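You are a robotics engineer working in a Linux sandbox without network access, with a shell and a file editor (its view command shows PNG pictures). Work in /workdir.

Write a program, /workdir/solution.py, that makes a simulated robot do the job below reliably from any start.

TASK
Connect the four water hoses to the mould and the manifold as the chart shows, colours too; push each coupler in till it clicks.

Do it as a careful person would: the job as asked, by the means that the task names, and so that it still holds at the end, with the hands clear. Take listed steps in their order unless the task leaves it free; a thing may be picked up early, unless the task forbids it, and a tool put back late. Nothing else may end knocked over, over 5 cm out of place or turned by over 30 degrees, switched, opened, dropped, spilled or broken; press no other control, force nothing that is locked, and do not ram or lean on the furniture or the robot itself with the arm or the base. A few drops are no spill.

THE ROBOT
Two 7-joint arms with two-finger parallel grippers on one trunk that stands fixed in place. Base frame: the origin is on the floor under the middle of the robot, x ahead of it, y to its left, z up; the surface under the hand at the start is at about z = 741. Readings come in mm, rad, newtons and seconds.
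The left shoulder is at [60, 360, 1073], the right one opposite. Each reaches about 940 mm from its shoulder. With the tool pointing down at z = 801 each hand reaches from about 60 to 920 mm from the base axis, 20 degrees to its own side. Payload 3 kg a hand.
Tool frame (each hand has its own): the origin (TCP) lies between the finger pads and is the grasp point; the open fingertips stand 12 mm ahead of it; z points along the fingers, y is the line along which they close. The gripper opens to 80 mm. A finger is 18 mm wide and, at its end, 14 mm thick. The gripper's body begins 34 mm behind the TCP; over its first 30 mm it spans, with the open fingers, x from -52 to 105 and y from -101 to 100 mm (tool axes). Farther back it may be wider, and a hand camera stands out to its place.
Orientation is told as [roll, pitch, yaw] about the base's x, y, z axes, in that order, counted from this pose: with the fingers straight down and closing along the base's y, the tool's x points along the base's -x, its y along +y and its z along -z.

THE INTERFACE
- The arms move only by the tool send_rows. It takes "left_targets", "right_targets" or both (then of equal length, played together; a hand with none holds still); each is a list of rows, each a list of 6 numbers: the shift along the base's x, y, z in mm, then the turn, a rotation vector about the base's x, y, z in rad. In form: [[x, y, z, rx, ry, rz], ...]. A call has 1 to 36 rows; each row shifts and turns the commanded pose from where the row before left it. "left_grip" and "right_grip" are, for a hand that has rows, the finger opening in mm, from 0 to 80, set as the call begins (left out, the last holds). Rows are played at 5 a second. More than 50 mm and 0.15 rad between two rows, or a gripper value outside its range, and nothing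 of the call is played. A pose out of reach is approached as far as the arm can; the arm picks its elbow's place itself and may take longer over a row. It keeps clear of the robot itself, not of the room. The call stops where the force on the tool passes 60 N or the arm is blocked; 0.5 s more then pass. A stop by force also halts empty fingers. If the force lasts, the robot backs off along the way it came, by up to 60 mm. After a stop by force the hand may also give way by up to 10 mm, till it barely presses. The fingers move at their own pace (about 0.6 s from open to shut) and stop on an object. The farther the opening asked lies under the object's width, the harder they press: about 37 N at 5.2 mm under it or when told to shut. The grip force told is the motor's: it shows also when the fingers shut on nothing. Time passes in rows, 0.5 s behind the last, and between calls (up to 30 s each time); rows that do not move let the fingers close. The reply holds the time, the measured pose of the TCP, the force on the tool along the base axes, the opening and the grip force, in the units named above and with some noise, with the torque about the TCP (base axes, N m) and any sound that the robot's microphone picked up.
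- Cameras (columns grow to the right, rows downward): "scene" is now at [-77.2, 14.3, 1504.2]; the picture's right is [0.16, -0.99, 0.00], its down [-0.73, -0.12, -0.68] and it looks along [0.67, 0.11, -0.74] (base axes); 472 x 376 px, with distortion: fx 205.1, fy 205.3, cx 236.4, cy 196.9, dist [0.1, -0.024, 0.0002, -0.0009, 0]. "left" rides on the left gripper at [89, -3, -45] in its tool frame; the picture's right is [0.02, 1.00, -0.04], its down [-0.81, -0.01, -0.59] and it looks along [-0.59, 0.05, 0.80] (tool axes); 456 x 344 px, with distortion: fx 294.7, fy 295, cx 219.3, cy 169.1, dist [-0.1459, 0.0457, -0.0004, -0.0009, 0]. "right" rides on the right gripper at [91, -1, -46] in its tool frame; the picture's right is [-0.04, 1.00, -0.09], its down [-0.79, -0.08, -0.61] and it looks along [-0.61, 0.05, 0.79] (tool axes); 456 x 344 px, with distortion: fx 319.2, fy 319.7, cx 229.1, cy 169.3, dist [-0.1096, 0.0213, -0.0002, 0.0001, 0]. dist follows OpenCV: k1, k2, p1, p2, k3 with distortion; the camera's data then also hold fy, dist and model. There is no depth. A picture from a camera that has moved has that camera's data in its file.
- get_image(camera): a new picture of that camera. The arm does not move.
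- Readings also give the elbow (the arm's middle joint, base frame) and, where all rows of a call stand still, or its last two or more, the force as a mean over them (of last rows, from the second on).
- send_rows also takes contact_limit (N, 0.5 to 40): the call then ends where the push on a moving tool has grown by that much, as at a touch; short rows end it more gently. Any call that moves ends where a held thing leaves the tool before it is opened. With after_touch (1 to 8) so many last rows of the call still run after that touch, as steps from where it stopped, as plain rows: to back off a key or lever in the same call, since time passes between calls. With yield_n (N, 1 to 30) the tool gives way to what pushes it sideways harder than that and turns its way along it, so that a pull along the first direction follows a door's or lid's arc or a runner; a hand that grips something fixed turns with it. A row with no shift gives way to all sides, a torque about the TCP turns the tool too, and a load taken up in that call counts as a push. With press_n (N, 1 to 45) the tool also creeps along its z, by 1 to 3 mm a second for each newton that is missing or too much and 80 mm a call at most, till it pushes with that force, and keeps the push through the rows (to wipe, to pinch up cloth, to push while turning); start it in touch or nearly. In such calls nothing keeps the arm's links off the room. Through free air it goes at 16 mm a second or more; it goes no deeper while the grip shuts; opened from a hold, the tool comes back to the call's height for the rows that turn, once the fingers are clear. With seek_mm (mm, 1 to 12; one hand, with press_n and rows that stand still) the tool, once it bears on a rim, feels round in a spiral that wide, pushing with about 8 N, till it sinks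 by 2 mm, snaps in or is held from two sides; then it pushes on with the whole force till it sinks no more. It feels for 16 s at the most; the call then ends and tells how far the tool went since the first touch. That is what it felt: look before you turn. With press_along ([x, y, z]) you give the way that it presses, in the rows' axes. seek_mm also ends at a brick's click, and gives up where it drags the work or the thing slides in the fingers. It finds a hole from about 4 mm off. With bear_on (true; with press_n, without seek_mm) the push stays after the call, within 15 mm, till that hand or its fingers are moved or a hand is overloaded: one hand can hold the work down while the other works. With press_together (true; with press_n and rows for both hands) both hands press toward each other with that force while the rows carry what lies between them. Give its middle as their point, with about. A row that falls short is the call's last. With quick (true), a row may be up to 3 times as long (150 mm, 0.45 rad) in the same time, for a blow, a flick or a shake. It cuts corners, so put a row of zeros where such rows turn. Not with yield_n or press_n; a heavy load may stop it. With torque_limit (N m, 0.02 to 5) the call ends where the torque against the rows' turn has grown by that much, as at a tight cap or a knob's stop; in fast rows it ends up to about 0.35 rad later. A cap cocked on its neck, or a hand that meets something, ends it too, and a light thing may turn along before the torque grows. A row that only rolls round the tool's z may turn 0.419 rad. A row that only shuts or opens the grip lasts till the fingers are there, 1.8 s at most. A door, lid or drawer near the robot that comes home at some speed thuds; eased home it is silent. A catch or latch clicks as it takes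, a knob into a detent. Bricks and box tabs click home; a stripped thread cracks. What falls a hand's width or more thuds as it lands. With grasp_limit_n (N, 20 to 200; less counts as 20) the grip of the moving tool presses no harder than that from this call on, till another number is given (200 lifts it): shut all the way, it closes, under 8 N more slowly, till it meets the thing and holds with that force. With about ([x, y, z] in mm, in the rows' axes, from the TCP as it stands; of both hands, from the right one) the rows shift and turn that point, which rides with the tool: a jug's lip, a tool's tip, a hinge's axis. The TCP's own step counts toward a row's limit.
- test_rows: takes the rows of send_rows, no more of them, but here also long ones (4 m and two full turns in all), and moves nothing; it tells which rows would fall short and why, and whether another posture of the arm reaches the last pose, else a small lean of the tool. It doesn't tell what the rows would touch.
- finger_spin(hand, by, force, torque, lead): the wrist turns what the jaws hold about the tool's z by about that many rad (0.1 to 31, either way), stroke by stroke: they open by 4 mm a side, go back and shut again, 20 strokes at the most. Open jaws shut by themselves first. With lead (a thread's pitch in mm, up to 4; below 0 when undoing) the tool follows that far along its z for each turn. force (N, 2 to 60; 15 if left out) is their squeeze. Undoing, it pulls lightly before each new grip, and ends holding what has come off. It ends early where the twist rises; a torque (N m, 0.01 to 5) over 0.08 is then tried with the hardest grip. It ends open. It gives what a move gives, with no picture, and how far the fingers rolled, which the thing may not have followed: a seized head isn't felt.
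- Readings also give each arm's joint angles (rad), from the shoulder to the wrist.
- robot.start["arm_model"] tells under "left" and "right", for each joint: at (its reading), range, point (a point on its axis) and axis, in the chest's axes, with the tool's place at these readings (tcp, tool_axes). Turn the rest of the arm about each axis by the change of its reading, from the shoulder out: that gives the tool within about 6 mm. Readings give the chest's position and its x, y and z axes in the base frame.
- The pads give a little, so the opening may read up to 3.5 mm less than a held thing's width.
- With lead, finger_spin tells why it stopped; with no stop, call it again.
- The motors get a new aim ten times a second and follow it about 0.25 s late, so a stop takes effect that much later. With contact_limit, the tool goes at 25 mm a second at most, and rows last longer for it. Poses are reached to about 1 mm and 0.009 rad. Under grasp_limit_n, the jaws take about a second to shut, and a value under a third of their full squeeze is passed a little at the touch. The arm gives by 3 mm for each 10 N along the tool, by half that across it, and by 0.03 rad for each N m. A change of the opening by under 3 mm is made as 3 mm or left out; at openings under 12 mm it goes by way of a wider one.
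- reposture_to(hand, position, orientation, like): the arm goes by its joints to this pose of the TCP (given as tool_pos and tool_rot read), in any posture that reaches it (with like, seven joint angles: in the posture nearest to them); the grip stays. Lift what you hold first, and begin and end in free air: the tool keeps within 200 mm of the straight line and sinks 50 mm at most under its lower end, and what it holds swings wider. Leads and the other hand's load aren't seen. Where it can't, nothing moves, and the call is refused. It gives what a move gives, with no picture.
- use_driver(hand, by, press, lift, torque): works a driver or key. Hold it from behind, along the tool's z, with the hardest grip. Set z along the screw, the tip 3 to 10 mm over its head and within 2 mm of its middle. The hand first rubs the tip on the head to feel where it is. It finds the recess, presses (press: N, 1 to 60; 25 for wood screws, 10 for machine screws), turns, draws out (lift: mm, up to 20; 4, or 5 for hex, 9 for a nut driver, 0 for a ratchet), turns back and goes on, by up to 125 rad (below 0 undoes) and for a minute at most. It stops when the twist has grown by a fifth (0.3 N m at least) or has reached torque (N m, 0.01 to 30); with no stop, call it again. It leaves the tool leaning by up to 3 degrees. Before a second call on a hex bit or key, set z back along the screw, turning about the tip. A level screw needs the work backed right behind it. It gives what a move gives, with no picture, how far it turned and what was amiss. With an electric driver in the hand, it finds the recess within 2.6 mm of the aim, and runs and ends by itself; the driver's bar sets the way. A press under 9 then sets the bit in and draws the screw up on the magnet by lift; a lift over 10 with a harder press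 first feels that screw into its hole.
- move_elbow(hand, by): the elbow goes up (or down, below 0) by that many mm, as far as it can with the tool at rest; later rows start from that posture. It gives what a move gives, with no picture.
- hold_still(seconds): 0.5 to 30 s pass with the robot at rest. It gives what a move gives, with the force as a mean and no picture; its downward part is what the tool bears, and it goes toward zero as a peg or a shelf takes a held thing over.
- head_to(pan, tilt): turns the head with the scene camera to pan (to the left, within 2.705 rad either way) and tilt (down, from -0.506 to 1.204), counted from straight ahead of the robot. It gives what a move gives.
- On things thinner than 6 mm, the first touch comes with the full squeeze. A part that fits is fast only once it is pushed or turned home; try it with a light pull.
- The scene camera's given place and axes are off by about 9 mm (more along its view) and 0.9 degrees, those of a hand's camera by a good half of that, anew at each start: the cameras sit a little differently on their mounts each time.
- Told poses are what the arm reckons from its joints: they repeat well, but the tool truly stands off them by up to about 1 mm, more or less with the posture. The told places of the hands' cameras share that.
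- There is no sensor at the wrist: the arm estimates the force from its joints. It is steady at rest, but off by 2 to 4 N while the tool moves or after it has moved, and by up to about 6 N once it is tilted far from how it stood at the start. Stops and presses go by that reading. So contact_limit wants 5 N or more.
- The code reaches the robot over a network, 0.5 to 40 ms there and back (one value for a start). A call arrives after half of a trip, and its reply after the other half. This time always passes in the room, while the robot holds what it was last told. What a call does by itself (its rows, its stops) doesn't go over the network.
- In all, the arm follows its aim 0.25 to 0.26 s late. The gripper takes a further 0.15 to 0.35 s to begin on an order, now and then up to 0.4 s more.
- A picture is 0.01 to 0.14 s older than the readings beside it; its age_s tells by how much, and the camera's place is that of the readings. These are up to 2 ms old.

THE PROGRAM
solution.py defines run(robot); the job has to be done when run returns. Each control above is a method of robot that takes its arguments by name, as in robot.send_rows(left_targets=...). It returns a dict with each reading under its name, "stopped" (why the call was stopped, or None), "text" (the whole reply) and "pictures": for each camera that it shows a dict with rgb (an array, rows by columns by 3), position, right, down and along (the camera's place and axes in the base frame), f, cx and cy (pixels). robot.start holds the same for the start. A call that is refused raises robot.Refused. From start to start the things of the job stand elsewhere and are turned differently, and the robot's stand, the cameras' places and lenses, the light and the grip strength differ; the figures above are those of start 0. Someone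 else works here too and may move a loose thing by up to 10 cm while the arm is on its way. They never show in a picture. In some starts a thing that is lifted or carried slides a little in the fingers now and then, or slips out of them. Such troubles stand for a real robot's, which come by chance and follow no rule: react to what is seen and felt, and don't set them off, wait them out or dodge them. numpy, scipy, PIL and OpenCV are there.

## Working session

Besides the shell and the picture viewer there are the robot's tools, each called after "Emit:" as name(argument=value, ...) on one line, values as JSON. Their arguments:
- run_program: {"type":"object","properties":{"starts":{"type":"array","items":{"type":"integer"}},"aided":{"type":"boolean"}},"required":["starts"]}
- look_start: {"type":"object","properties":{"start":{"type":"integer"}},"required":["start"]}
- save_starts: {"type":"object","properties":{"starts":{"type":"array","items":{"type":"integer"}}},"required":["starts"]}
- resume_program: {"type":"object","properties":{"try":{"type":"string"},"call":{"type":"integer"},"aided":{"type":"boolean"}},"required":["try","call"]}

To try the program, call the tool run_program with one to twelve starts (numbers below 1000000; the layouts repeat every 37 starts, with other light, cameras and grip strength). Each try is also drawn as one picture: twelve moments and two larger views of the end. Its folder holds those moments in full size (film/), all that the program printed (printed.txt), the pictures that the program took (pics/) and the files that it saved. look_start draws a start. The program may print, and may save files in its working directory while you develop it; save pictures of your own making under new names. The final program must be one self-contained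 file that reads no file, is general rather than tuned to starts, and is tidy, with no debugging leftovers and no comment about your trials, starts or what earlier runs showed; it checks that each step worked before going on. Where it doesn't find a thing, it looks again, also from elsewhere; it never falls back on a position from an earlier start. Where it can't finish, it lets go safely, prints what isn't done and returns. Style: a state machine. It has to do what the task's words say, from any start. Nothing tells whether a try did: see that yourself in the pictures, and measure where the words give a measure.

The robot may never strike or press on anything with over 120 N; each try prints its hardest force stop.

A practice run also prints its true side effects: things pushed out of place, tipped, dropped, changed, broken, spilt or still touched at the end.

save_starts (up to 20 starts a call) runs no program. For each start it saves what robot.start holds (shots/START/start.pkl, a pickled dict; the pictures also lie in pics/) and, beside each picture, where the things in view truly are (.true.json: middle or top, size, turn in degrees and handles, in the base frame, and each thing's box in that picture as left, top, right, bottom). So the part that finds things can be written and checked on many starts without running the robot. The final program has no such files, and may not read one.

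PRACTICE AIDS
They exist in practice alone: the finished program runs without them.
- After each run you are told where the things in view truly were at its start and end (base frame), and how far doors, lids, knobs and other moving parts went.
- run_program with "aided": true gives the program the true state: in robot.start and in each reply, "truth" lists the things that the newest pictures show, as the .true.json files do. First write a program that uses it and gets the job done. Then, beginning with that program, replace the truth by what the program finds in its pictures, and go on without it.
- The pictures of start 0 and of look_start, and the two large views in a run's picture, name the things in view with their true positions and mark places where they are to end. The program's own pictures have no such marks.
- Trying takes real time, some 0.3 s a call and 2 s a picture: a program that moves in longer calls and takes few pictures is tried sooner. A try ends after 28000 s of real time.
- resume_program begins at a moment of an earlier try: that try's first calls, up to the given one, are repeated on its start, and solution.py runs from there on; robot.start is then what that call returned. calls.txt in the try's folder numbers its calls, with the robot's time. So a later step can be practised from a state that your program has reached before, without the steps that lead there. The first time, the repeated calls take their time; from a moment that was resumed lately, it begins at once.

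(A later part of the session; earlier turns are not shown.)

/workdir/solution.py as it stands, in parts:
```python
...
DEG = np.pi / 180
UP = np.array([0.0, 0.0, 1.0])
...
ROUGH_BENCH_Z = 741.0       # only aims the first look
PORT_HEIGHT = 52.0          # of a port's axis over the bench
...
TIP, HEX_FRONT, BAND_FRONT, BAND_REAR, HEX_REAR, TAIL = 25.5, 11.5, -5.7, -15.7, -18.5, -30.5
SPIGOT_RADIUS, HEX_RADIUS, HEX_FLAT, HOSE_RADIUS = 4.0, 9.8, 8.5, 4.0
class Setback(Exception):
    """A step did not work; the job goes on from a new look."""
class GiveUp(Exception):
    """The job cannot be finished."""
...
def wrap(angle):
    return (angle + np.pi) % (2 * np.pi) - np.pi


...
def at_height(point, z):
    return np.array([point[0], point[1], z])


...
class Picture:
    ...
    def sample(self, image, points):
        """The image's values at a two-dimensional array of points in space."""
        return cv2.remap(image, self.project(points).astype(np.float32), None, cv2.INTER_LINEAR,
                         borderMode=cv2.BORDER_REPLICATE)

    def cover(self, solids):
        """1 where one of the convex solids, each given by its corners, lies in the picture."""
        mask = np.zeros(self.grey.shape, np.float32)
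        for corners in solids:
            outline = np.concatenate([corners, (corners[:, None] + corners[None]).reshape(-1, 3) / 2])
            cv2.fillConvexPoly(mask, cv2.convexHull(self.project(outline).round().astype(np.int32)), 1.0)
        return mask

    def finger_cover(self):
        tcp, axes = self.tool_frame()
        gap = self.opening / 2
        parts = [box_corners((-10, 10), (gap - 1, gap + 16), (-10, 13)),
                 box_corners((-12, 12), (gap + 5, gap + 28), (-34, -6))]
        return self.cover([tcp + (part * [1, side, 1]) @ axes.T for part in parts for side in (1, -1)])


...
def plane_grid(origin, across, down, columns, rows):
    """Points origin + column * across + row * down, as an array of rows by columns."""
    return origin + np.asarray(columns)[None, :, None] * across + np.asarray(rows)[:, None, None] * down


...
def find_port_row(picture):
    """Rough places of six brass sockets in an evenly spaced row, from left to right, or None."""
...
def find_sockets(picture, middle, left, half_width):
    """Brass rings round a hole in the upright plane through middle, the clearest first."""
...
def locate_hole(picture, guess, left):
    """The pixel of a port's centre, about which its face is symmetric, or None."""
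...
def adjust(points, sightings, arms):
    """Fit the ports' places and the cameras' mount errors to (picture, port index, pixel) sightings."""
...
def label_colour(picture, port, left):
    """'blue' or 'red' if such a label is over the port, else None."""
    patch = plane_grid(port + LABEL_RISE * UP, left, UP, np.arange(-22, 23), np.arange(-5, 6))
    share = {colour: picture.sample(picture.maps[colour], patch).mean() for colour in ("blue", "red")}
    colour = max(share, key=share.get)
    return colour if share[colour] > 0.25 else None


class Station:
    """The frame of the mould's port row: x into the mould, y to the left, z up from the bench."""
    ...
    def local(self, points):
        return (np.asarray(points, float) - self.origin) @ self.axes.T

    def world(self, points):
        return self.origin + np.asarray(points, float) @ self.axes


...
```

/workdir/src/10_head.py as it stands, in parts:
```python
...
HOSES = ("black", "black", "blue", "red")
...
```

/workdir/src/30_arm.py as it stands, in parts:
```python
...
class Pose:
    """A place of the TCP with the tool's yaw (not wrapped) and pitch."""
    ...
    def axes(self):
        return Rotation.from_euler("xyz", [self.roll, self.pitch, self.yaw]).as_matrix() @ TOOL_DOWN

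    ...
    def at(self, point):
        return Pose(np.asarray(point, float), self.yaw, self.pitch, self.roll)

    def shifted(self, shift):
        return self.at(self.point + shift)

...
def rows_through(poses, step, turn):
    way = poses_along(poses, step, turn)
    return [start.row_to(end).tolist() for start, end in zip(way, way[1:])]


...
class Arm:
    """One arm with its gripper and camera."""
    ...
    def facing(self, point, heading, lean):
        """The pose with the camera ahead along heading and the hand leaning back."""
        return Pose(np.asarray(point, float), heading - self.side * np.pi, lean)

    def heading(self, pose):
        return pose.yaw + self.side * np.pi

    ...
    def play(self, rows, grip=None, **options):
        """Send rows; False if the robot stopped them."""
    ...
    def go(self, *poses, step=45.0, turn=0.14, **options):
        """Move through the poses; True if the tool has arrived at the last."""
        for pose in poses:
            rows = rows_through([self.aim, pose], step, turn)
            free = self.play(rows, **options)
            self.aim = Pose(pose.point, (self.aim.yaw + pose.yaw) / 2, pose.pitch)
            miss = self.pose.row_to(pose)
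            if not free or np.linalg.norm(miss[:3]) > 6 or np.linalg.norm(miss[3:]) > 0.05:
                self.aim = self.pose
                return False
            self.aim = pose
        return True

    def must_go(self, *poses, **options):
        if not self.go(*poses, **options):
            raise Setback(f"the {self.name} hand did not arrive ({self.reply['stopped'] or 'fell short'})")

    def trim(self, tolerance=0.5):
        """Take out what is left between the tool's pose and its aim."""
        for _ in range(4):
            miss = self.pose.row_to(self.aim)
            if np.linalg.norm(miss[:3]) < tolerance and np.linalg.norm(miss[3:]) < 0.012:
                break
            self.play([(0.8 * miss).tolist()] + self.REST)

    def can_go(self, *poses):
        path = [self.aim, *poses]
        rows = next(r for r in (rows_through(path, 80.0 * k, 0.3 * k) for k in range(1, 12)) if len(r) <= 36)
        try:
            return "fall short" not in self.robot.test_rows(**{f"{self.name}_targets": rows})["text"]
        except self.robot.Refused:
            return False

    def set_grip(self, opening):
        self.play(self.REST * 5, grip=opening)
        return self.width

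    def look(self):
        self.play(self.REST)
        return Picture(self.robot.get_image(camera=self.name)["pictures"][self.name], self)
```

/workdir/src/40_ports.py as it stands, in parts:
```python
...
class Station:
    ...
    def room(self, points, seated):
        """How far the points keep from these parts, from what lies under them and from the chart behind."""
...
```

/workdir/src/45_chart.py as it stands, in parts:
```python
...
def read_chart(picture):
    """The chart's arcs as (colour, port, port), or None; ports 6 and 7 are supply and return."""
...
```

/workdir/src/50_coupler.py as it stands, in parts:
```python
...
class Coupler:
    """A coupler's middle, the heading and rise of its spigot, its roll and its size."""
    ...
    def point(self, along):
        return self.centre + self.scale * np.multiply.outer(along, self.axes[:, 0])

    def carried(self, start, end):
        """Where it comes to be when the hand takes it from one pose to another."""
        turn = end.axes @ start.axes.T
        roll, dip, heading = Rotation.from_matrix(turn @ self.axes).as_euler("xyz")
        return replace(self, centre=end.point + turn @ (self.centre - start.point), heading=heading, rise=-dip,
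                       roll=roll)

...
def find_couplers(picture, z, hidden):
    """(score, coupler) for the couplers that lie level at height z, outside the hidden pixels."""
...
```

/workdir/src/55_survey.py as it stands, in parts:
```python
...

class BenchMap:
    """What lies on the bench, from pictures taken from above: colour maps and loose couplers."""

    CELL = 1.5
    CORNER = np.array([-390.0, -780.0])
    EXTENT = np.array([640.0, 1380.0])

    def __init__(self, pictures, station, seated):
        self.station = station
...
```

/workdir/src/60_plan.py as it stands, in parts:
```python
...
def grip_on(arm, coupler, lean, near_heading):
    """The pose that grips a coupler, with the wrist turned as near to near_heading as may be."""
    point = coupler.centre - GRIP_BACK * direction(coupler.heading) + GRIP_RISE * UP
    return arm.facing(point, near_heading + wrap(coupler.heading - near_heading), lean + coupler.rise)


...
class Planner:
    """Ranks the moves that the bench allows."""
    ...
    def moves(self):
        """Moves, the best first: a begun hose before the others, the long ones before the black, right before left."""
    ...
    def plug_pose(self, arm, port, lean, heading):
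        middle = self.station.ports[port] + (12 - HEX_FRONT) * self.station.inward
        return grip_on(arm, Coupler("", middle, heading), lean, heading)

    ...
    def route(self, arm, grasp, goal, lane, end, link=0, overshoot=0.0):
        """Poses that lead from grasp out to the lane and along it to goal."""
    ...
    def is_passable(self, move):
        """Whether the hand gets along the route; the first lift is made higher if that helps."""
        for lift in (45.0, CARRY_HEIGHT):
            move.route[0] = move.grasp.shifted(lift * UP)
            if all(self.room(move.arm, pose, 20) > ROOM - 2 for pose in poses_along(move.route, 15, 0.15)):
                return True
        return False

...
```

```bash
cd /workdir && python - <<'E'
f='src/30_arm.py'; s=open(f).read()
s=s.replace("rows = rows_through([self.aim, pose], step, turn)","rows = rows_through([self.pose, pose], step, turn)")
open(f,'w').write(s)
f='src/55_survey.py'; s=open(f).read()
s=s.replace('''class BenchMap:''','''def seat_gap(picture, station, port, colour):
    """How far a coupler of this colour stands out from its seat in the port, or None if there is none."""
    gaps = np.arange(-3, 15, 0.25)

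    def share(name, rear, front):
        top = station.ports[port] + 7.5 * UP - HEX_FRONT * station.inward
        strips = [plane_grid(top + aside * station.left, station.inward, -station.inward,
                             np.arange(rear, front, 0.5), gaps) for aside in (-3, 0, 3)]
        return np.mean([picture.sample(picture.maps[name], strip).mean(1) for strip in strips], axis=0)

    score = (share("brass", BAND_FRONT, BAND_FRONT + 10) + share(colour, BAND_REAR, BAND_FRONT)
             - share("brass", BAND_REAR, BAND_FRONT))
    return gaps[score > score.max() - 0.05].mean() if score.max() > 1.2 else None


class BenchMap:''')
open(f,'w').write(s)
E
cat > src/70_job.py <<'E'
# ---------------------------------------------------------------- the job

PARK = np.array([380.0, 520.0, 1130.0])     # of the left hand; the right one's is opposite
MOULD_LOOKS = [(450, 60), (450, 220), (450, -100), (560, 60), (350, 60), (560, 260), (560, -140), (350, 260)]
# In the station's frame: x, y, z and the tool's yaw, pitch and roll in degrees.
PORT_LOOKS = [(-110, 0, 185, 0, -10, 0), (-75, 0, 110, 0, -13, 0), (-115, 70, 145, -35, -13, 0),
              (-115, -70, 145, 35, -13, 0), (-75, 25, 145, 0, -13, 25), (-75, -25, 145, 0, -13, -25),
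              (-65, 0, 95, 0, -33, 0), (-70, 0, 185, 0, 12, 0)]
CHART_LOOKS = [(-50, 0), (-130, 0), (-50, 100), (-50, -100), (-130, 160), (-130, -160)]
MANIFOLD_LOOKS = [(-110, -215), (-110, -300), (-160, -260), (-80, -260), (-140, -380)]
SURVEY_LOOKS = {"left": [(-50, 330), (-95, 0)], "right": [(-50, -540), (-95, -290)]}
SURVEY_SHIFTS = [(0, 0), (60, 70), (-70, -60)]
MOST_MOVES, MOST_SETBACKS = 45, 30


class Job:
    """The state machine: each state does one step, checks it and returns the next state."""

    def __init__(self, robot):
        self.robot = robot
        self.sounds = []
        self.arms = self.left, self.right = [Arm(robot, name, self.sounds) for name in ("left", "right")]
        self.arm = self.left
        self.station = self.circuit = self.planner = self.move = None
        self.sightings = []
        self.held = None            # the coupler in the fingers, and the hand's pose when it was there
        self.holding = False
        self.seated = {}            # port: colour
        self.failures = []          # where a hold came to nothing
        self.moves = self.setbacks = self.vain_surveys = 0

    def run(self):
        state = self.find_mould
        while state:
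            try:
                state = state()
            except (Setback, self.robot.Refused) as trouble:
                print(f"Setback: {trouble}")
                self.setbacks += 1
                state = self.recover if self.setbacks <= MOST_SETBACKS else self.finish
            except GiveUp as trouble:
                print(f"Giving up: {trouble}")
                state = self.finish

    # ---- helpers

    def park(self, arm):
        place = PARK * [1, arm.side, 1]
        if np.linalg.norm(arm.pose.point - place) > 20:
            if arm.pose.point[2] < ROUGH_BENCH_Z + 200:
                arm.go(arm.pose.at(at_height(arm.pose.point, ROUGH_BENCH_Z + 220)))
            arm.go(arm.pose.at(place))

    def use(self, arm):
        """Work with this arm, the other one out of its way."""
        self.park(self.left if arm is self.right else self.right)
        self.arm = arm
        return arm

    def look_from(self, arm, x, y, z, yaw, pitch, roll=0):
        arm.go(Pose(self.station.world([x, y, z]), self.station.heading + yaw * DEG, pitch * DEG, roll * DEG))
        return arm.look()

    def measure_ports(self, arm, middle, wanted):
        """Look at the ports round y = middle from all sides, and fit their places and the camera's mount."""
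        for aside in (0, -30, 30):
            for x, y, *rest in PORT_LOOKS:
                picture = self.look_from(arm, x, y + middle + aside, *rest)
                holes = [locate_hole(picture, port, self.station.left) for port in self.station.ports]
                self.sightings += [(picture, port, pixel) for port, pixel in enumerate(holes) if pixel is not None]
                ports, misses = adjust(self.station.ports, self.sightings, self.arms)
                self.station = Station(ports)
            good = [port for (picture, port, _), miss in zip(self.sightings, misses) if picture.arm is arm and miss < 1]
            if all(good.count(port) >= 3 for port in wanted):
                return
        raise GiveUp("the ports cannot be measured")

    def close_on(self, least, most):
        self.holding = True
        if not least < self.arm.set_grip(0) < most:
            raise Setback(f"the fingers closed to {self.arm.width:.1f} mm")

    def let_go(self, opening, way):
        self.arm.set_grip(opening)
        self.holding = False
        self.arm.go(self.arm.pose.shifted(way), step=20)

    def put_down(self):
        """Lay what the hand holds on the bench, clear of the ports, and raise the hand."""
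        arm = self.arm
        if self.holding and arm.width > 3:
            x, y, z = self.station.local(arm.pose.point)
            if z > 30 and x > -CHECK_DEPTH:
                arm.go(arm.pose.at(self.station.world([-CHECK_DEPTH, y, z])), step=15)
            if z > 30:
                arm.go(arm.pose.at(at_height(arm.pose.point, self.station.bench_z + 20)), contact_limit=8)
        if self.holding:
            self.let_go(GRIP_OPENING, 40 * UP)
        arm.go(arm.pose.at(at_height(arm.pose.point, max(arm.pose.point[2], ROUGH_BENCH_Z + 200))))

    # ---- states

    def find_mould(self):
        arm = self.use(self.left)
        for x, y in MOULD_LOOKS:
            arm.go(Pose(np.array([x, y, ROUGH_BENCH_Z + 360]), 0.0, -10 * DEG), grip=80)
            row = find_port_row(arm.look())
            if row is not None:
                self.station, self.sightings = Station(row), []
                self.measure_ports(arm, 20, range(6))
                return self.study_chart
        raise GiveUp("the mould is not to be seen")

    def study_chart(self):
        for x, y in CHART_LOOKS:
            self.circuit = read_chart(self.look_from(self.left, x, y, 290, 0, -38))
            if self.circuit and tuple(colour for colour, *_ in self.circuit) == HOSES:
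                return self.find_manifold
        raise GiveUp("the chart cannot be read")

    def find_manifold(self):
        arm, station = self.use(self.right), self.station
        arm.go(Pose(station.world([-150, -250, 300]), station.heading, 0.0), grip=80)
        found = {}
        for x, y in MANIFOLD_LOOKS:
            picture = self.look_from(arm, x, y, 185, 0, -10)
            for socket in find_sockets(picture, station.world([0, -350, PORT_HEIGHT]), station.left, 180):
                found.setdefault(label_colour(picture, socket, station.left), socket)
            if "blue" in found and "red" in found:
                self.station = Station(np.r_[station.ports[:6], [found["blue"], found["red"]]])
                self.measure_ports(arm, self.station.port_ys[5:].mean() + 18, (6, 7))
                return self.survey
        raise GiveUp("the manifold is not to be seen")

    def survey(self):
        """Look over the whole bench and check the couplers that are in."""
        station, pictures = self.station, []
        shift = SURVEY_SHIFTS[self.vain_surveys % len(SURVEY_SHIFTS)]
        for arm in sorted(self.arms, key=lambda arm: arm is not self.arm):
            places = [station.world([*np.add(look, shift), 390]) for look in SURVEY_LOOKS[self.use(arm).name]]
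            for place in sorted(places, key=lambda place: np.linalg.norm(place - arm.pose.point)):
                arm.go(arm.facing(place, station.heading, 30 * DEG), grip=12)
                pictures.append(arm.look())

        gaps = {}
        for colour, *ports in self.circuit:
            for port in ports:
                nearest = min(pictures, key=lambda picture: np.linalg.norm(picture.centre - station.ports[port]))
                gap = seat_gap(nearest, station, port, colour)
                if gap is not None:
                    gaps[port, colour] = gap
        self.gaps = gaps
        doubted = [max(gaps, key=gaps.get)] if gaps and "pop" in self.sounds else []
        self.sounds.clear()
        self.seated = {port: colour for (port, colour), gap in gaps.items()
                       if port in self.seated and gap < 2.5 and (port, colour) not in doubted}
        self.half_in = [(port, colour, gap) for (port, colour), gap in gaps.items() if port not in self.seated]
        if self.half_in:
            return self.grip_in_port
        if len(self.seated) == len(station.ports):
            return self.finish
        bench = BenchMap(pictures, station, self.seated)
        self.planner = Planner(station, self.circuit, self.seated, self.arms, bench, self.failures)
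        return self.choose

    def choose(self):
        if self.moves >= MOST_MOVES:
            raise GiveUp("too many attempts")
        if not self.planner.missing or self.vain_surveys >= 1:
            for move in self.planner.moves():
                if self.planner.is_passable(move) and self.arm_can_do(move):
                    self.move, self.vain_surveys = move, 0
                    self.moves += 1
                    return self.take_coupler if move.link is None else self.take_hose
            self.failures.clear()
        self.vain_surveys += 1
        if self.vain_surveys > 2 * len(SURVEY_SHIFTS):
            raise GiveUp("no loose coupler can be found or reached")
        return self.survey

    def arm_can_do(self, move):
        arm = self.use(move.arm)
        poses = [move.grasp.shifted(200 * UP), move.grasp, *move.route]
        if move.port is not None:
            poses.append(self.planner.plug_pose(arm, move.port, move.grasp.pitch, arm.heading(move.route[-1])))
        return arm.can_go(*poses)

    def take_coupler(self):
        arm, move, expected = self.arm, self.move, self.move.end.coupler
        arm.must_go(move.grasp.shifted(200 * UP), move.grasp.shifted(110 * UP), grip=GRIP_OPENING)
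        high = arm.look()
        hidden = np.maximum(self.station.cover(high, self.seated), high.finger_cover())
        found = [coupler for _, coupler in find_couplers(high, expected.centre[2], hidden)
                 if coupler.colour == expected.colour and np.linalg.norm(coupler.centre - expected.centre) < 12
                 and abs(wrap(coupler.heading - expected.heading)) < 16 * DEG]
        if not found:
            raise Setback("the coupler is not where it was")
        arm.must_go(move.grasp.shifted(40 * UP), step=25)
        coupler, match = fit_coupler(found[0], [high, arm.look()], (4, 4, 6, 0.15, 0.1, 0.2, 0.02))
        if match < 0.75 or np.linalg.norm((coupler.centre - expected.centre)[:2]) > 12:
            raise Setback("the coupler is not to be seen clearly")
        if abs(coupler.rise) < 5 * DEG and coupler.centre[2] < self.station.bench_z + HEX_FLAT + 1.5:
            coupler.rise = 0.0

        grasp = grip_on(arm, coupler, move.grasp.pitch, arm.heading(move.grasp))
        grasp.pitch = min(grasp.pitch, 36 * DEG)
        if self.planner.room(arm, grasp, GRIP_OPENING) < 3:
            grasp.pitch = move.grasp.pitch
        arm.must_go(grasp.shifted(28 * UP))
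        arm.trim(0.8)
        arm.must_go(grasp, step=5, contact_limit=10)
        arm.trim()
        self.close_on(15, 21)
        pose = arm.pose
        across = pose.axes[:, 1]
        centre = coupler.centre - across * ((coupler.centre - pose.point) @ across)
        self.held = replace(coupler, centre=centre, heading=arm.heading(pose)), pose
        return self.carry

    def take_hose(self):
        arm, move = self.arm, self.move
        arm.must_go(move.grasp.shifted(200 * UP), move.grasp.shifted(60 * UP), step=30, grip=move.opening + 20)
        picture = arm.look()
        piece = move.end.hose[None, move.link - 2:move.link + 3]
        if picture.sample(cv2.dilate(picture.maps[move.end.coupler.colour], np.ones((15, 15))), piece).mean() < 0.6:
            raise Setback("the hose is not where it was")
        arm.must_go(move.grasp.shifted(25 * UP), step=10, grip=move.opening)
        if not arm.go(move.grasp, step=5, contact_limit=8) and arm.pose.point[2] > move.grasp.point[2] + 3:
            raise Setback("the fingers met something beside the hose")
        self.close_on(3, 12)
        return self.carry

    def carry(self):
        arm, width = self.arm, self.arm.width
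        for pose in self.move.route[:-1]:
            arm.must_go(pose, step=22, turn=0.12)
            if arm.width < width - 3.5:
                raise Setback("it slipped out of the fingers")
        return self.lay_down if self.move.port is None else self.line_up

    def lay_down(self):
        goal = self.move.route[-1]
        self.arm.must_go(goal.shifted(35 * UP), step=20)
        self.arm.go(goal, step=5, contact_limit=7)
        self.let_go(GRIP_OPENING, 130 * UP)
        return self.survey

    def line_up(self):
        """See how the coupler sits in the fingers, and bring its spigot before the port."""
        arm, station, goal = self.arm, self.station, self.move.route[-1]
        arm.must_go(goal, step=20)
        picture = arm.look()
        pose = arm.pose
        coupler, match = fit_coupler(self.held[0].carried(self.held[1], pose), [picture], (3, 1, 3, 0.02, 0.02, 0.3, 0.001))
        if match < 0.85:
            raise Setback("the coupler has slid in the fingers")
        level = Pose(pose.point, pose.yaw + wrap(station.heading - coupler.heading),
                     np.clip(pose.pitch - coupler.rise, 20 * DEG, 38 * DEG))
        self.mouth = level.shifted(station.ports[self.move.port] - coupler.carried(pose, level).point(TIP))
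        self.target = self.move.port, coupler.colour
        arm.must_go(self.mouth.shifted(-30 * station.inward + 8 * UP), step=20)
        arm.must_go(self.mouth.shifted(-5 * station.inward), step=10)
        arm.trim()
        return self.push_in

    def grip_in_port(self):
        """Take hold of a coupler that is in its port but not home."""
        station = self.station
        port, colour, gap = self.half_in[0]
        coupler = Coupler(colour, station.ports[port] - (HEX_FRONT + gap) * station.inward, station.heading)
        arm = self.use(min(self.arms, key=lambda arm: np.linalg.norm(arm.shoulder - coupler.centre)))
        grasp = grip_on(arm, coupler, LEANS[0], station.heading)
        arm.must_go(grasp.shifted(150 * UP - 25 * station.inward), grasp.shifted(30 * UP - 5 * station.inward),
                    grip=GRIP_OPENING)
        arm.must_go(grasp, step=5, contact_limit=10)
        arm.trim()
        self.close_on(15, 21)
        self.mouth, self.target = grasp.shifted((gap + HEX_FRONT - TIP) * station.inward), (port, colour)
        return self.push_in

    def push_in(self):
        arm, inward = self.arm, self.station.inward
        port, colour = self.target
        heard = len(self.sounds)
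        for force in (25, 45):
            arm.play(arm.REST * 3, press_n=force, press_along=inward.tolist(), seek_mm=5)
            if self.sounds[heard:][-1:] == ["snap"]:
                break
        else:
            raise Setback("the coupler did not snap in")
        self.seated[port] = colour
        self.let_go(GRIP_OPENING + 1, 70 * UP - 20 * inward)
        return self.survey

    def recover(self):
        if self.move:
            self.failures.append(self.move.grasp.point)
        self.put_down()
        return self.survey if self.station and len(self.station.ports) == 8 else self.find_mould

    def finish(self):
        try:
            self.put_down()
            for arm in self.arms:
                self.park(arm)
        except self.robot.Refused as trouble:
            print(f"The hands could not be parked: {trouble}")
        names = [*"123456", "SUPPLY", "RETURN"]
        undone = [f"{colour} hose to {names[port]}" for colour, *ports in self.circuit or () for port in ports
                  if port not in self.seated]
        if self.circuit and not undone:
            print("All four hoses are connected.")
        else:
            print("Not done:", ", ".join(undone) or "all four hoses")


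def run(robot):
    Job(robot).run()
E
cat > dev/hooks.py <<'E'


# ================= dev hooks
import pickle, time, traceback
np.set_printoptions(precision=1, suppress=True, linewidth=200)
_L = open('log.txt', 'w'); _J = None; _T = {}; _N = [0]
def log(*a): print(*a, file=_L, flush=True)
def _c(c): return f"{c.colour[:3]}{_J.station.local(c.centre)} h{wrap(c.heading-_J.station.heading)/DEG:.1f} r{c.rise/DEG:.1f} ro{c.roll/DEG:.0f} s{c.scale:.3f}"
def _pk(p): return dict(p.__dict__, arm=p.arm.name, maps=None, grey=None, rgb=np.clip(p.rgb.round(), 1, 255).astype(np.uint8))
def _arms(): return {a.name: dict(mount_error=a.mount_error, camera_axes=a.camera_axes, camera_place=a.camera_place) for a in _J.arms}
class _R:
    def __init__(s, r): s.r = r; s.start = r.start; s.Refused = r.Refused; s.n = 0; s.truth = []
    def __getattr__(s, k):
        def f(**kw):
            s.n += 1; o = getattr(s.r, k)(**kw)
            if o.get('truth'): s.truth = o['truth']
            if k == 'test_rows':
                if 'fall short' in o['text']: log('    test:', o['text'][:160])
            elif k != 'get_image' and (o.get('stopped') or o.get('heard') or 'press_n' in kw):
                a = _J.arm.name
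                log(f"    call {s.n} stopped={o.get('stopped')} heard={o.get('heard')} F={o.get(a+'_force')} at {_J.station.local(o[a+'_tool_pos']) if _J.station else ''} w={o[a+'_width']}", [l for l in o['text'].split('\n') if not re.match('left_|right_|chest|head|clock|heard', l)] if 'press_n' in kw else '')
            return o
        return f
_fit = fit_coupler
def fit_coupler(g, ps, spread):
    c, q = _fit(g, ps, spread)
    t = [(_J.station.local(t['centre']), round(wrap((t['yaw']+90)*DEG-_J.station.heading)/DEG), t['tilt']) for t in _J.robot.truth if 'coupler' in t['name'] and 'yaw' in t and np.linalg.norm(t['centre']-c.centre) < 12]
    log('    fit', _c(g), '->', _c(c), f'q{q:.2f}', *(t[0] if t else ()))
    pickle.dump(dict(pts=_J.station.ports, arms=_arms(), pics=[_pk(p) for p in ps], guess=g.__dict__, fit=c.__dict__), open(f'fit{_J.robot.n:04d}.pkl', 'wb'))
    return c, q
_BM = BenchMap.__init__
def _bm(s, ps, st, seated):
    pickle.dump(dict(pts=st.ports, arms=_arms(), pics=[_pk(p) for p in ps], seated=dict(seated), failures=list(_J.failures)), open(f'sv{_J.robot.n:04d}.pkl', 'wb')); _BM(s, ps, st, seated)
BenchMap.__init__ = _bm
def _wrap(name):
    f = getattr(Job, name)
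    def g(s):
        t = time.process_time(); n = s.robot.n
        try: r = f(s)
        except Exception as e:
            log(f'{n} {name} RAISED', repr(e), s.station.local(s.arm.pose.point) if s.station else ''); raise
        x = ''
        if name == 'survey': x = {p: round(float(v), 1) for (p, _), v in sorted(s.gaps.items())}
        if name == 'choose' and r != s.survey:
            m = s.move; x = f"miss {s.planner.missing} {m.arm.name} {_c(m.end.coupler)[:-16]} anchor {m.end.anchor} port {m.port} link {m.link} cost {m.cost:.1f} lean {m.grasp.pitch/DEG:.0f} route " + ' '.join(f"{s.station.local(p.point)[:2].round().astype(int)}@{(m.arm.heading(p)-s.station.heading)/DEG:.0f}" for p in m.route[:-1])
        if name in ('take_coupler', 'take_hose'): x = f'w {s.arm.width}'
        if name == 'line_up': x = f'mouth {s.station.local(s.mouth.point)} at {s.station.local(s.arm.pose.point)} pitch {s.mouth.pitch/DEG:.1f} F {s.arm.force} w {s.arm.width}'
        if name not in ('carry', 'push_in', 'lay_down'): log(f"{n} {name} t={s.arm.reply['clock']:.0f} cpu{time.process_time()-t:.0f}", x)
        return r
    setattr(Job, name, g)
for _n in 'find_mould study_chart find_manifold survey choose take_coupler take_hose carry lay_down line_up grip_in_port push_in recover finish'.split(): _wrap(_n)
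def run(robot):
    global _J
    _J = Job(_R(robot))
    try: _J.run()
    except Exception: log(traceback.format_exc()); raise
    log('END moves', _J.moves, 'setbacks', _J.setbacks, 'seated', len(_J.seated))
E
cat > build.sh <<'E'
#!/bin/sh
cd /workdir
if [ "$1" = final ]; then cat src/*.py > solution.py; else cat src/*.py dev/hooks.py $1 > solution.py; fi
python -m py_compile solution.py
E
chmod +x build.sh; ./build.sh; df -h /workdir | tail -1; du -sh runs
```

```text
/dev/vda        252G  1.8G   80G   3% /
355M	runs
```

Emit:
run_program(starts=[5,0], aided=true)

```text
start 5: the program ran to its end; ended at 2287 s after 1658 calls; force stops 0; side effects: none; picture: runs/011_start5/film.png
truly, at the start (base frame, mm): blue water hose middle [610.0, 7.0, 746.0]; blue hose coupler middle [592.0, 229.0, 750.0], turned 13.0 degrees; blue hose coupler middle [588.0, -215.0, 750.0], turned 167.0 degrees; red water hose middle [444.0, 53.0, 746.0]; red hose coupler middle [470.0, 271.0, 750.0], turned -14.0 degrees; red hose coupler middle [504.0, -154.0, 750.0], turned -150.0 degrees; black water hose middle [594.0, 382.0, 747.0]; black hose coupler middle [708.0, 364.0, 750.0], turned -118.0 degrees; black hose coupler middle [685.0, 319.0, 750.0], turned -103.0 degrees; black water hose middle [652.0, -468.0, 747.0]; black hose coupler middle [663.0, -347.0, 750.0], turned -23.0 degrees; black hose coupler middle [707.0, -380.0, 750.0], turned -5.0 degrees
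truly, at the end (base frame, mm): blue water hose middle [543.0, -277.0, 762.0]; blue hose coupler middle [686.0, -159.0, 793.0], turned -92.0 degrees; blue hose coupler middle [529.0, -484.0, 750.0], turned -171.0 degrees; red water hose middle [576.0, -119.0, 771.0]; red hose coupler middle [690.0, -22.0, 793.0], turned -92.0 degrees; red hose coupler middle [684.0, -225.0, 793.0], turned -92.0 degrees; black water hose middle [594.0, 382.0, 747.0]; black hose coupler middle [708.0, 364.0, 750.0], turned -118.0 degrees; black hose coupler middle [685.0, 319.0, 750.0], turned -103.0 degrees; black water hose middle [651.0, -469.0, 747.0]; black hose coupler middle [665.0, -349.0, 750.0], turned -26.0 degrees; black hose coupler middle [707.0, -380.0, 750.0], turned -5.0 degrees
Giving up: too many attempts
Not done: black hose to 1, black hose to 3, black hose to 2, black hose to 5, blue hose to 4

start 0: the program ran to its end; ended at 2098 s after 1473 calls; force stops 16, the hardest at 107 N; side effects: ww blue hose b is still touched; ww blue hose is still touched; ww blue hose a does not stay where it was left; picture: runs/011_start0/film.png
truly, at the start (base frame, mm): blue water hose middle [627.0, 68.0, 746.0]; blue hose coupler middle [595.0, 289.0, 749.0], turned 7.0 degrees; blue hose coupler middle [683.0, -149.0, 749.0], turned -164.0 degrees; red water hose middle [622.0, -71.0, 752.0]; red hose coupler middle [646.0, 145.0, 749.0], turned 13.0 degrees; red hose coupler middle [576.0, -290.0, 750.0], turned 176.0 degrees; black water hose middle [605.0, 400.0, 746.0]; black hose coupler middle [704.0, 462.0, 749.0], turned -82.0 degrees; black hose coupler middle [717.0, 402.0, 749.0], turned -62.0 degrees; black water hose middle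 [530.0, -274.0, 746.0]; black hose coupler middle [649.0, -255.0, 749.0], turned -103.0 degrees; black hose coupler middle [628.0, -343.0, 749.0], turned -103.0 degrees
truly, at the end (base frame, mm): blue water hose middle [325.0, 433.0, 933.0]; blue hose coupler middle [320.0, 474.0, 718.0], turned -25.0 degrees; blue hose coupler middle [399.0, 430.0, 1119.0], turned 145.0 degrees; red water hose middle [483.0, 3.0, 745.0]; red hose coupler middle [373.0, -16.0, 589.0], turned 61.0 degrees; red hose coupler middle [687.0, 27.0, 793.0], turned -90.0 degrees; black water hose middle [625.0, 289.0, 746.0]; black hose coupler middle [667.0, 398.0, 749.0], turned -44.0 degrees; black hose coupler middle [711.0, 359.0, 749.0], turned -27.0 degrees; black water hose middle [545.0, -6.0, 783.0]; black hose coupler middle [549.0, -163.0, 749.0], turned 19.0 degrees; black hose coupler middle [687.0, 75.0, 793.0], turned -90.0 degrees
Setback: the hose is not where it was
Setback: the hose is not where it was
Setback: the hose is not where it was
Setback: the hose is not where it was
Setback: the left hand did not arrive (fell short)
Setback: the left hand did not arrive (fell short)
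Setback: the coupler did not snap in
Setback: the coupler did not snap in
Setback: the coupler did not snap in
Setback: the coupler did not snap in
Setback: the fingers closed to 27.3 mm
Setback: the hose is not where it was
Setback: the hose is not where it was
Setback: the hose is not where it was
Setback: the hose is not where it was
Setback: the hose is not where it was
Setback: the hose is not where it was
Setback: the hose is not where it was
Setback: the coupler is not where it was
Setback: the coupler is not where it was
Setback: the hose is not where it was
Setback: the left hand did not arrive (fell short)
Setback: the coupler is not where it was
Setback: the hose is not where it was
Setback: the hose is not where it was
Setback: the fingers closed to 27.3 mm
Setback: the hose is not where it was
Setback: the coupler is not where it was
Setback: the fingers closed to 27.4 mm
Setback: the coupler is not where it was
Setback: the left hand did not arrive (fell short)
Not done: black hose to 1, black hose to 3, black hose to 2, black hose to 5, blue hose to 4, blue hose to SUPPLY, red hose to RETURN
```

```bash
cd /workdir && head -62 runs/011_start5/log.txt | cut -c1-330
```

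```text
0 find_mould t=27 cpu2 
28 study_chart t=30 cpu0 
31 find_manifold t=61 cpu3 
60 survey t=84 cpu2 {}
73 choose t=84 cpu0 miss 0 left red[-242.8  163.     8.5] h76.8 anchor None port 5 link None cost 2.6 lean 25 route [-244  159]@77 [-244  159]@77 [-200 -120]@0 [-125 -120]@0
    fit red[-240.5  162.9    8.5] h76.8 r0.0 ro0 s1.000 -> red[-240.5  165.6    8.9] h78.0 r-3.0 ro-1 s0.991 q0.95 [-240.3  166.8    8.4] 78 90
74 take_coupler t=97 cpu0 w 18.6
    fit red[-121.1 -120.4   73.1] h0.1 r-0.1 ro-1 s0.991 -> red[-120.8 -120.2   73.1] h0.3 r-0.3 ro-0 s0.991 q0.99 [-120.4 -120.7   72.4] 1 90
88 line_up t=109 cpu0 mouth [ -29.7 -120.    59.4] at [ -34.7 -120.5   59.5] pitch 25.2 F [ 1.5  0.8 -1.1] w 18.6
    call 95 stopped=stopped in row 3 (left hand): it sank and bears again, or is held from two sides; the commanded pose is now the measured one heard=snap F=[-0.2, 2.9, -1.7] at [ -15.6 -119.9   59.6] w=18.6 ["left joints allow a turn about the tool's z of: [1.745, -3.84]", 'the left tool went since the first touch: [1.1, 0.1, 
97 survey t=131 cpu2 {5: 0.4}
110 choose t=131 cpu0 miss 0 right red[-228.3 -393.8    8.5] h-73.2 anchor 5 port 7 link None cost 1.8 lean 25 route [-229 -390]@-73 [-229 -390]@-73 [-125 -323]@0
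    fit red[-226.1 -390.9    8.5] h-73.2 r0.0 ro0 s1.000 -> red[-226.6 -391.7    7.5] h-73.9 r-2.5 ro-1 s0.998 q0.97 [-226.2 -392.1    8.4] -74 90
111 take_coupler t=144 cpu0 w 18.6
    fit red[-119.7 -323.    72.6] h0.4 r0.0 ro-1 s0.998 -> red[-114.4 -323.4   78.6] h-0.7 r-5.7 ro-24 s0.998 q0.91 [-119.2 -322.8   73.4] 2 91
124 line_up t=154 cpu0 mouth [ -35.1 -322.4   52.4] at [ -39.9 -322.2   52.2] pitch 30.7 F [-3.2  0.  -0.1] w 18.6
    call 131 stopped=stopped in row 3 (right hand): it sank and bears again, or is held from two sides; the commanded pose is now the measured one heard=snap F=[-4.7, -0.3, -0.6] at [ -16.5 -322.6   58.4] w=18.6 ["right joints allow a turn about the tool's z of: [5.934, -1.92]", 'the right tool went since the first touch: [14.5,
133 survey t=176 cpu1 {5: 0.4, 7: 0.5}
146 choose t=176 cpu6 miss 0 left blu[-117.3  125.7    8.5] h106.8 anchor None port None link 3 cost 1.8 lean 0 route [-104   73]@-53 [-150   73]@-53 [-140  113]@-53
147 take_hose t=193 cpu0 w 5.9
161 survey t=217 cpu1 {5: 0.4, 7: 0.4}
174 choose t=212 cpu0 miss 0 left blu[-173.1  158.2    8.5] h129.3 anchor None port 6 link None cost 2.9 lean 25 route [-171  155]@129 [-200  155]@129 [-200 -257]@0 [-125 -257]@0
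    fit blu[-170.9  158.3    8.5] h129.3 r0.0 ro0 s1.000 -> blu[-172.8  159.1    9.8] h126.2 r-3.4 ro0 s0.978 q0.92 [-172.1  159.9    8.4] 126 90
176 take_coupler t=235 cpu0 w 18.6
    fit blu[-120.7 -256.4   72.7] h-0.0 r-0.2 ro0 s0.978 -> blu[-120.6 -256.3   72.2] h0.3 r-0.2 ro1 s0.978 q0.99 [-120.3 -255.8   71.4] 1 90
191 line_up t=250 cpu0 mouth [ -29.1 -256.8   59.9] at [ -33.6 -257.2   60.4] pitch 25.1 F [ 0.6  0.3 -0.7] w 18.6
    call 201 stopped=stopped in row 3 (left hand): it sank and bears again, or is held from two sides; the commanded pose is now the measured one heard=snap F=[1.0, 0.0, -1.8] at [ -15.4 -257.    60.5] w=18.6 ["left joints allow a turn about the tool's z of: [1.745, -4.712]", 'the left tool went since the first touch: [1.2, 0.1,
203 survey t=276 cpu1 {5: 0.4, 6: -0.5, 7: 0.5}
    test: right hand would fall short: row 3, 4, 5, 6, 7, 8, 9, 24, 25, 26, 27, 28 (row 3: joint 2, 7 at its end (1 is at the shoulder); short by 8.0 mm and 0.192 rad; an
216 choose t=276 cpu2 miss 0 right blu[ -63.2 -434.1    8.5] h-5.7 anchor 6 port None link None cost 1.3 lean 33 route [ -67 -434]@-6 [-150 -434]@-6 [-140 -434]@-120
    fit blu[ -63.1 -433.4    8.5] h-5.7 r0.0 ro0 s1.000 -> blu[ -58.4 -435.1   12.7] h-9.8 r-3.0 ro-25 s1.074 q0.85 [ -60.8 -434.     8.4] -8 90
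218 take_coupler t=291 cpu0 w 18.4
236 survey t=319 cpu1 {5: 0.6, 6: -0.5, 7: 0.5}
    test: right hand would fall short: row 1, 2, 3, 4, 5, 6, 21, 22, 23, 24 (row 1: joint 3, 7 at its end (1 is at the shoulder); short by 21.0 mm and 0.576 rad; another 
249 choose t=313 cpu2 miss 0 right blu[-162.1 -502.3    8.5] h-58.2 anchor 6 port None link None cost 1.2 lean 25 route [-164 -499]@-58 [-164 -499]@-58 [-140 -459]@-173
    fit blu[-162.  -500.7    8.5] h-58.2 r0.0 ro0 s1.000 -> blu[-162.7 -502.2    8.3] h-55.7 r-1.2 ro1 s0.990 q0.91 [-161.8 -502.1    8.4] -56 90
252 take_coupler t=343 cpu0 w 18.6
277 survey t=375 cpu1 {5: 0.6, 6: -0.5, 7: 0.4}
    test: right hand would fall short: row 1, 2, 3, 4, 5, 6, 20, 21, 22, 23 (row 1: joint 3, 7 at its end (1 is at the shoulder); short by 22.0 mm and 0.524 rad; another 
290 choose t=366 cpu2 miss 0 right blu[-179.1 -596.2    8.5] h-88.2 anchor 6 port None link None cost 1.3 lean 25 route [-179 -592]@-88 [-178 -589]@-88 [-140 -552]@-203
    fit blu[-178.2 -590.9    8.5] h-88.2 r0.0 ro0 s1.000 -> blu[-178.1 -593.7    8.9] h-88.4 r-2.6 ro0 s0.989 q0.92 [-178.  -593.7    8.4] -88 90
293 take_coupler t=393 cpu0 w 18.6
310 survey t=424 cpu1 {5: 0.5, 6: -0.8, 7: 0.2}
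    test: right hand would fall short: row 1, 2, 3, 4, 5, 6, 21, 22, 23, 24 (row 1: joint 3, 7 at its end (1 is at the shoulder); short by 22.0 mm and 0.541 rad; another 
323 choose t=417 cpu2 miss 0 right blu[-158.9 -597.3    8.5] h-80.7 anchor 6 port None link None cost 1.3 lean 25 route [-160 -593]@-81 [-160 -593]@-81 [-140 -553]@-195
    fit blu[-158.2 -593.     8.5] h-80.7 r0.0 ro0 s1.000 -> blu[-157.7 -596.1    9.3] h-82.8 r-2.6 ro0 s0.987 q0.92 [-157.9 -596.1    8.4] -82 90
326 take_coupler t=442 cpu0 w 18.6
344 survey t=472 cpu1 {5: 0.6, 6: -0.5, 7: 0.5}
    test: right hand would fall short: row 1, 2, 3, 4, 5, 6, 21, 22, 23, 24 (row 1: joint 3, 7 at its end (1 is at the shoulder); short by 22.0 mm and 0.541 rad; another 
357 choose t=467 cpu2 miss 0 right blu[-158.  -594.     8.5] h-80.7 anchor 6 port None link None cost 1.3 lean 25 route [-159 -590]@-81 [-159 -590]@-81 [-140 -550]@-195
    fit blu[-158.2 -591.4    8.5] h-80.7 r0.0 ro0 s1.000 -> blu[-157.7 -592.2    9.6] h-80.2 r-2.4 ro0 s0.985 q0.92 [-157.  -592.     8.4] -80 90
360 take_coupler t=489 cpu0 w 18.6
377 survey t=520 cpu1 {5: 0.4, 6: -0.4, 7: 0.5}
    test: right hand would fall short: row 1, 2, 3, 4, 5, 6, 21, 22, 23, 24 (row 1: joint 3, 7 at its end (1 is at the shoulder); short by 22.0 mm and 0.541 rad; another 
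390 choose t=512 cpu2 miss 0 right blu[-157.5 -588.9    8.5] h-80.7 anchor 6 port None link None cost 1.4 lean 25 route [-158 -585]@-81 [-158 -585]@-81 [-140 -545]@-195
    fit blu[-157.3 -587.7    8.5] h-80.7 r0.0 ro0 s1.000 -> blu[-158.3 -588.2    7.8] h-79.5 r-1.6 ro-0 s0.995 q0.91 [-158.1 -589.1    8.4] -79 90
393 take_coupler t=537 cpu0 w 18.6
411 survey t=567 cpu1 {5: 0.2, 6: -0.5, 7: 0.2}
    test: right hand would fall short: row 1, 2, 3, 4, 5, 6, 21, 22, 23, 24 (row 1: joint 3, 7 at its end (1 is at the shoulder); short by 22.0 mm and 0.541 rad; another 
424 choose t=561 cpu2 miss 0 right blu[-156.6 -588.4    8.5] h-80.7 anchor 6 port None link None cost 1.3 lean 25 route [-157 -584]@-81 [-157 -584]@-81 [-140 -544]@-195
    fit blu[-156.8 -585.5    8.5] h-80.7 r0.0 ro0 s1.000 -> blu[-156.7 -587.5    8.4] h-79.4 r-2.3 ro-1 s0.993 q0.92 [-156.1 -588.     8.4] -79 90
427 take_coupler t=586 cpu0 w 18.6
```

```bash
cd /workdir && grep -n "stopped=[^N]" runs/011_start0/log.txt | cut -c1-200 | head -24
```

```text
10:    call 98 stopped=stopped in row 3 (right hand): it sank and bears again, or is held from two sides; the commanded pose is now the measured one heard=snap F=[1.1, -0.3, -1.7] at [ -16.2 -120.1   
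75:    call 515 stopped=stopped in row 3 (right hand): it sank and bears again, or is held from two sides; the commanded pose is now the measured one heard=None F=[-1.2, 0.1, -3.9] at [ -18.8 -256.8  
76:    call 516 stopped=stopped in row 3 (right hand): it sank and bears again, or is held from two sides; the commanded pose is now the measured one heard=snap F=[-5.4, -0.4, -1.0] at [ -14.1 -257.1 
84:    call 561 stopped=stopped in row 5 (left hand): the held thing left the tool; the commanded pose is now the measured one heard=None F=[2.3, -3.2, -4.6] at [-133.2    3.5  304.5] w=12.7 
85:    call 564 stopped=stopped in row 4 (left hand): the force on the tool passed its limit at 84 N (the readings are from after the stop); the commanded pose is now the measured one heard=pop F=[4.5
86:    call 567 stopped=stopped in row 3 (left hand): the force on the tool passed its limit at 107 N (the readings are from after the stop); the commanded pose is now the measured one heard=None F=[9
88:    call 574 stopped=stopped in row 2 (left hand): the force on the tool passed its limit at 97 N (the readings are from after the stop); the commanded pose is now the measured one heard=None F=[0.
93:    call 583 stopped=stopped in row 3 (right hand): the force on the tool passed its limit at 84 N (the readings are from after the stop); the commanded pose is now the measured one heard=None F=[2
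94:    call 584 stopped=stopped in row 1 (right hand): the force on the tool changed by as much as was asked; the commanded pose now lies on the row's line, as far along as the tool got heard=None F=[
96:    call 588 stopped=stopped in row 3 (left hand): the force on the tool passed its limit at 97 N (the readings are from after the stop); the commanded pose is now the measured one heard=None F=[-0
97:    call 599 stopped=stopped in row 3 (left hand): the force on the tool passed its limit at 80 N (the readings are from after the stop); the commanded pose is now the measured one heard=None F=[5.
99:    call 602 stopped=stopped in row 3 (left hand): the force on the tool passed its limit at 72 N (the readings are from after the stop); the commanded pose is now the measured one heard=None F=[7.
104:    call 611 stopped=stopped in row 3 (right hand): the force on the tool passed its limit at 71 N (the readings are from after the stop); the commanded pose is now the measured one heard=None F=[
105:    call 612 stopped=stopped in row 1 (right hand): the force on the tool changed by as much as was asked; the commanded pose now lies on the row's line, as far along as the tool got heard=None F=
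107:    call 616 stopped=stopped in row 3 (left hand): the force on the tool passed its limit at 73 N (the readings are from after the stop); the commanded pose is now the measured one heard=None F=[0
108:    call 627 stopped=stopped in row 3 (left hand): the force on the tool passed its limit at 82 N (the readings are from after the stop); the commanded pose is now the measured one heard=None F=[6
110:    call 630 stopped=stopped in row 3 (left hand): the force on the tool passed its limit at 73 N (the readings are from after the stop); the commanded pose is now the measured one heard=None F=[6
115:    call 639 stopped=stopped in row 3 (right hand): the force on the tool passed its limit at 73 N (the readings are from after the stop); the commanded pose is now the measured one heard=None F=[
116:    call 640 stopped=stopped in row 1 (right hand): the force on the tool changed by as much as was asked; the commanded pose now lies on the row's line, as far along as the tool got heard=None F=
118:    call 644 stopped=stopped in row 3 (left hand): the force on the tool passed its limit at 86 N (the readings are from after the stop); the commanded pose is now the measured one heard=None F=[0
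119:    call 655 stopped=stopped in row 3 (left hand): the force on the tool passed its limit at 82 N (the readings are from after the stop); the commanded pose is now the measured one heard=None F=[5
121:    call 658 stopped=stopped in row 3 (left hand): the force on the tool passed its limit at 96 N (the readings are from after the stop); the commanded pose is now the measured one heard=None F=[7
124:    call 666 stopped=stopped in row 3 (right hand): it sank and bears again, or is held from two sides; the commanded pose is now the measured one heard=None F=[-2.8, 0.2, 0.3] at [ -14.7 -256.5  
126:    call 667 stopped=stopped in row 3 (right hand): the force on the tool passed its limit at 75 N (the readings are from after the stop); the commanded pose is now the measured one heard=None F=[
```

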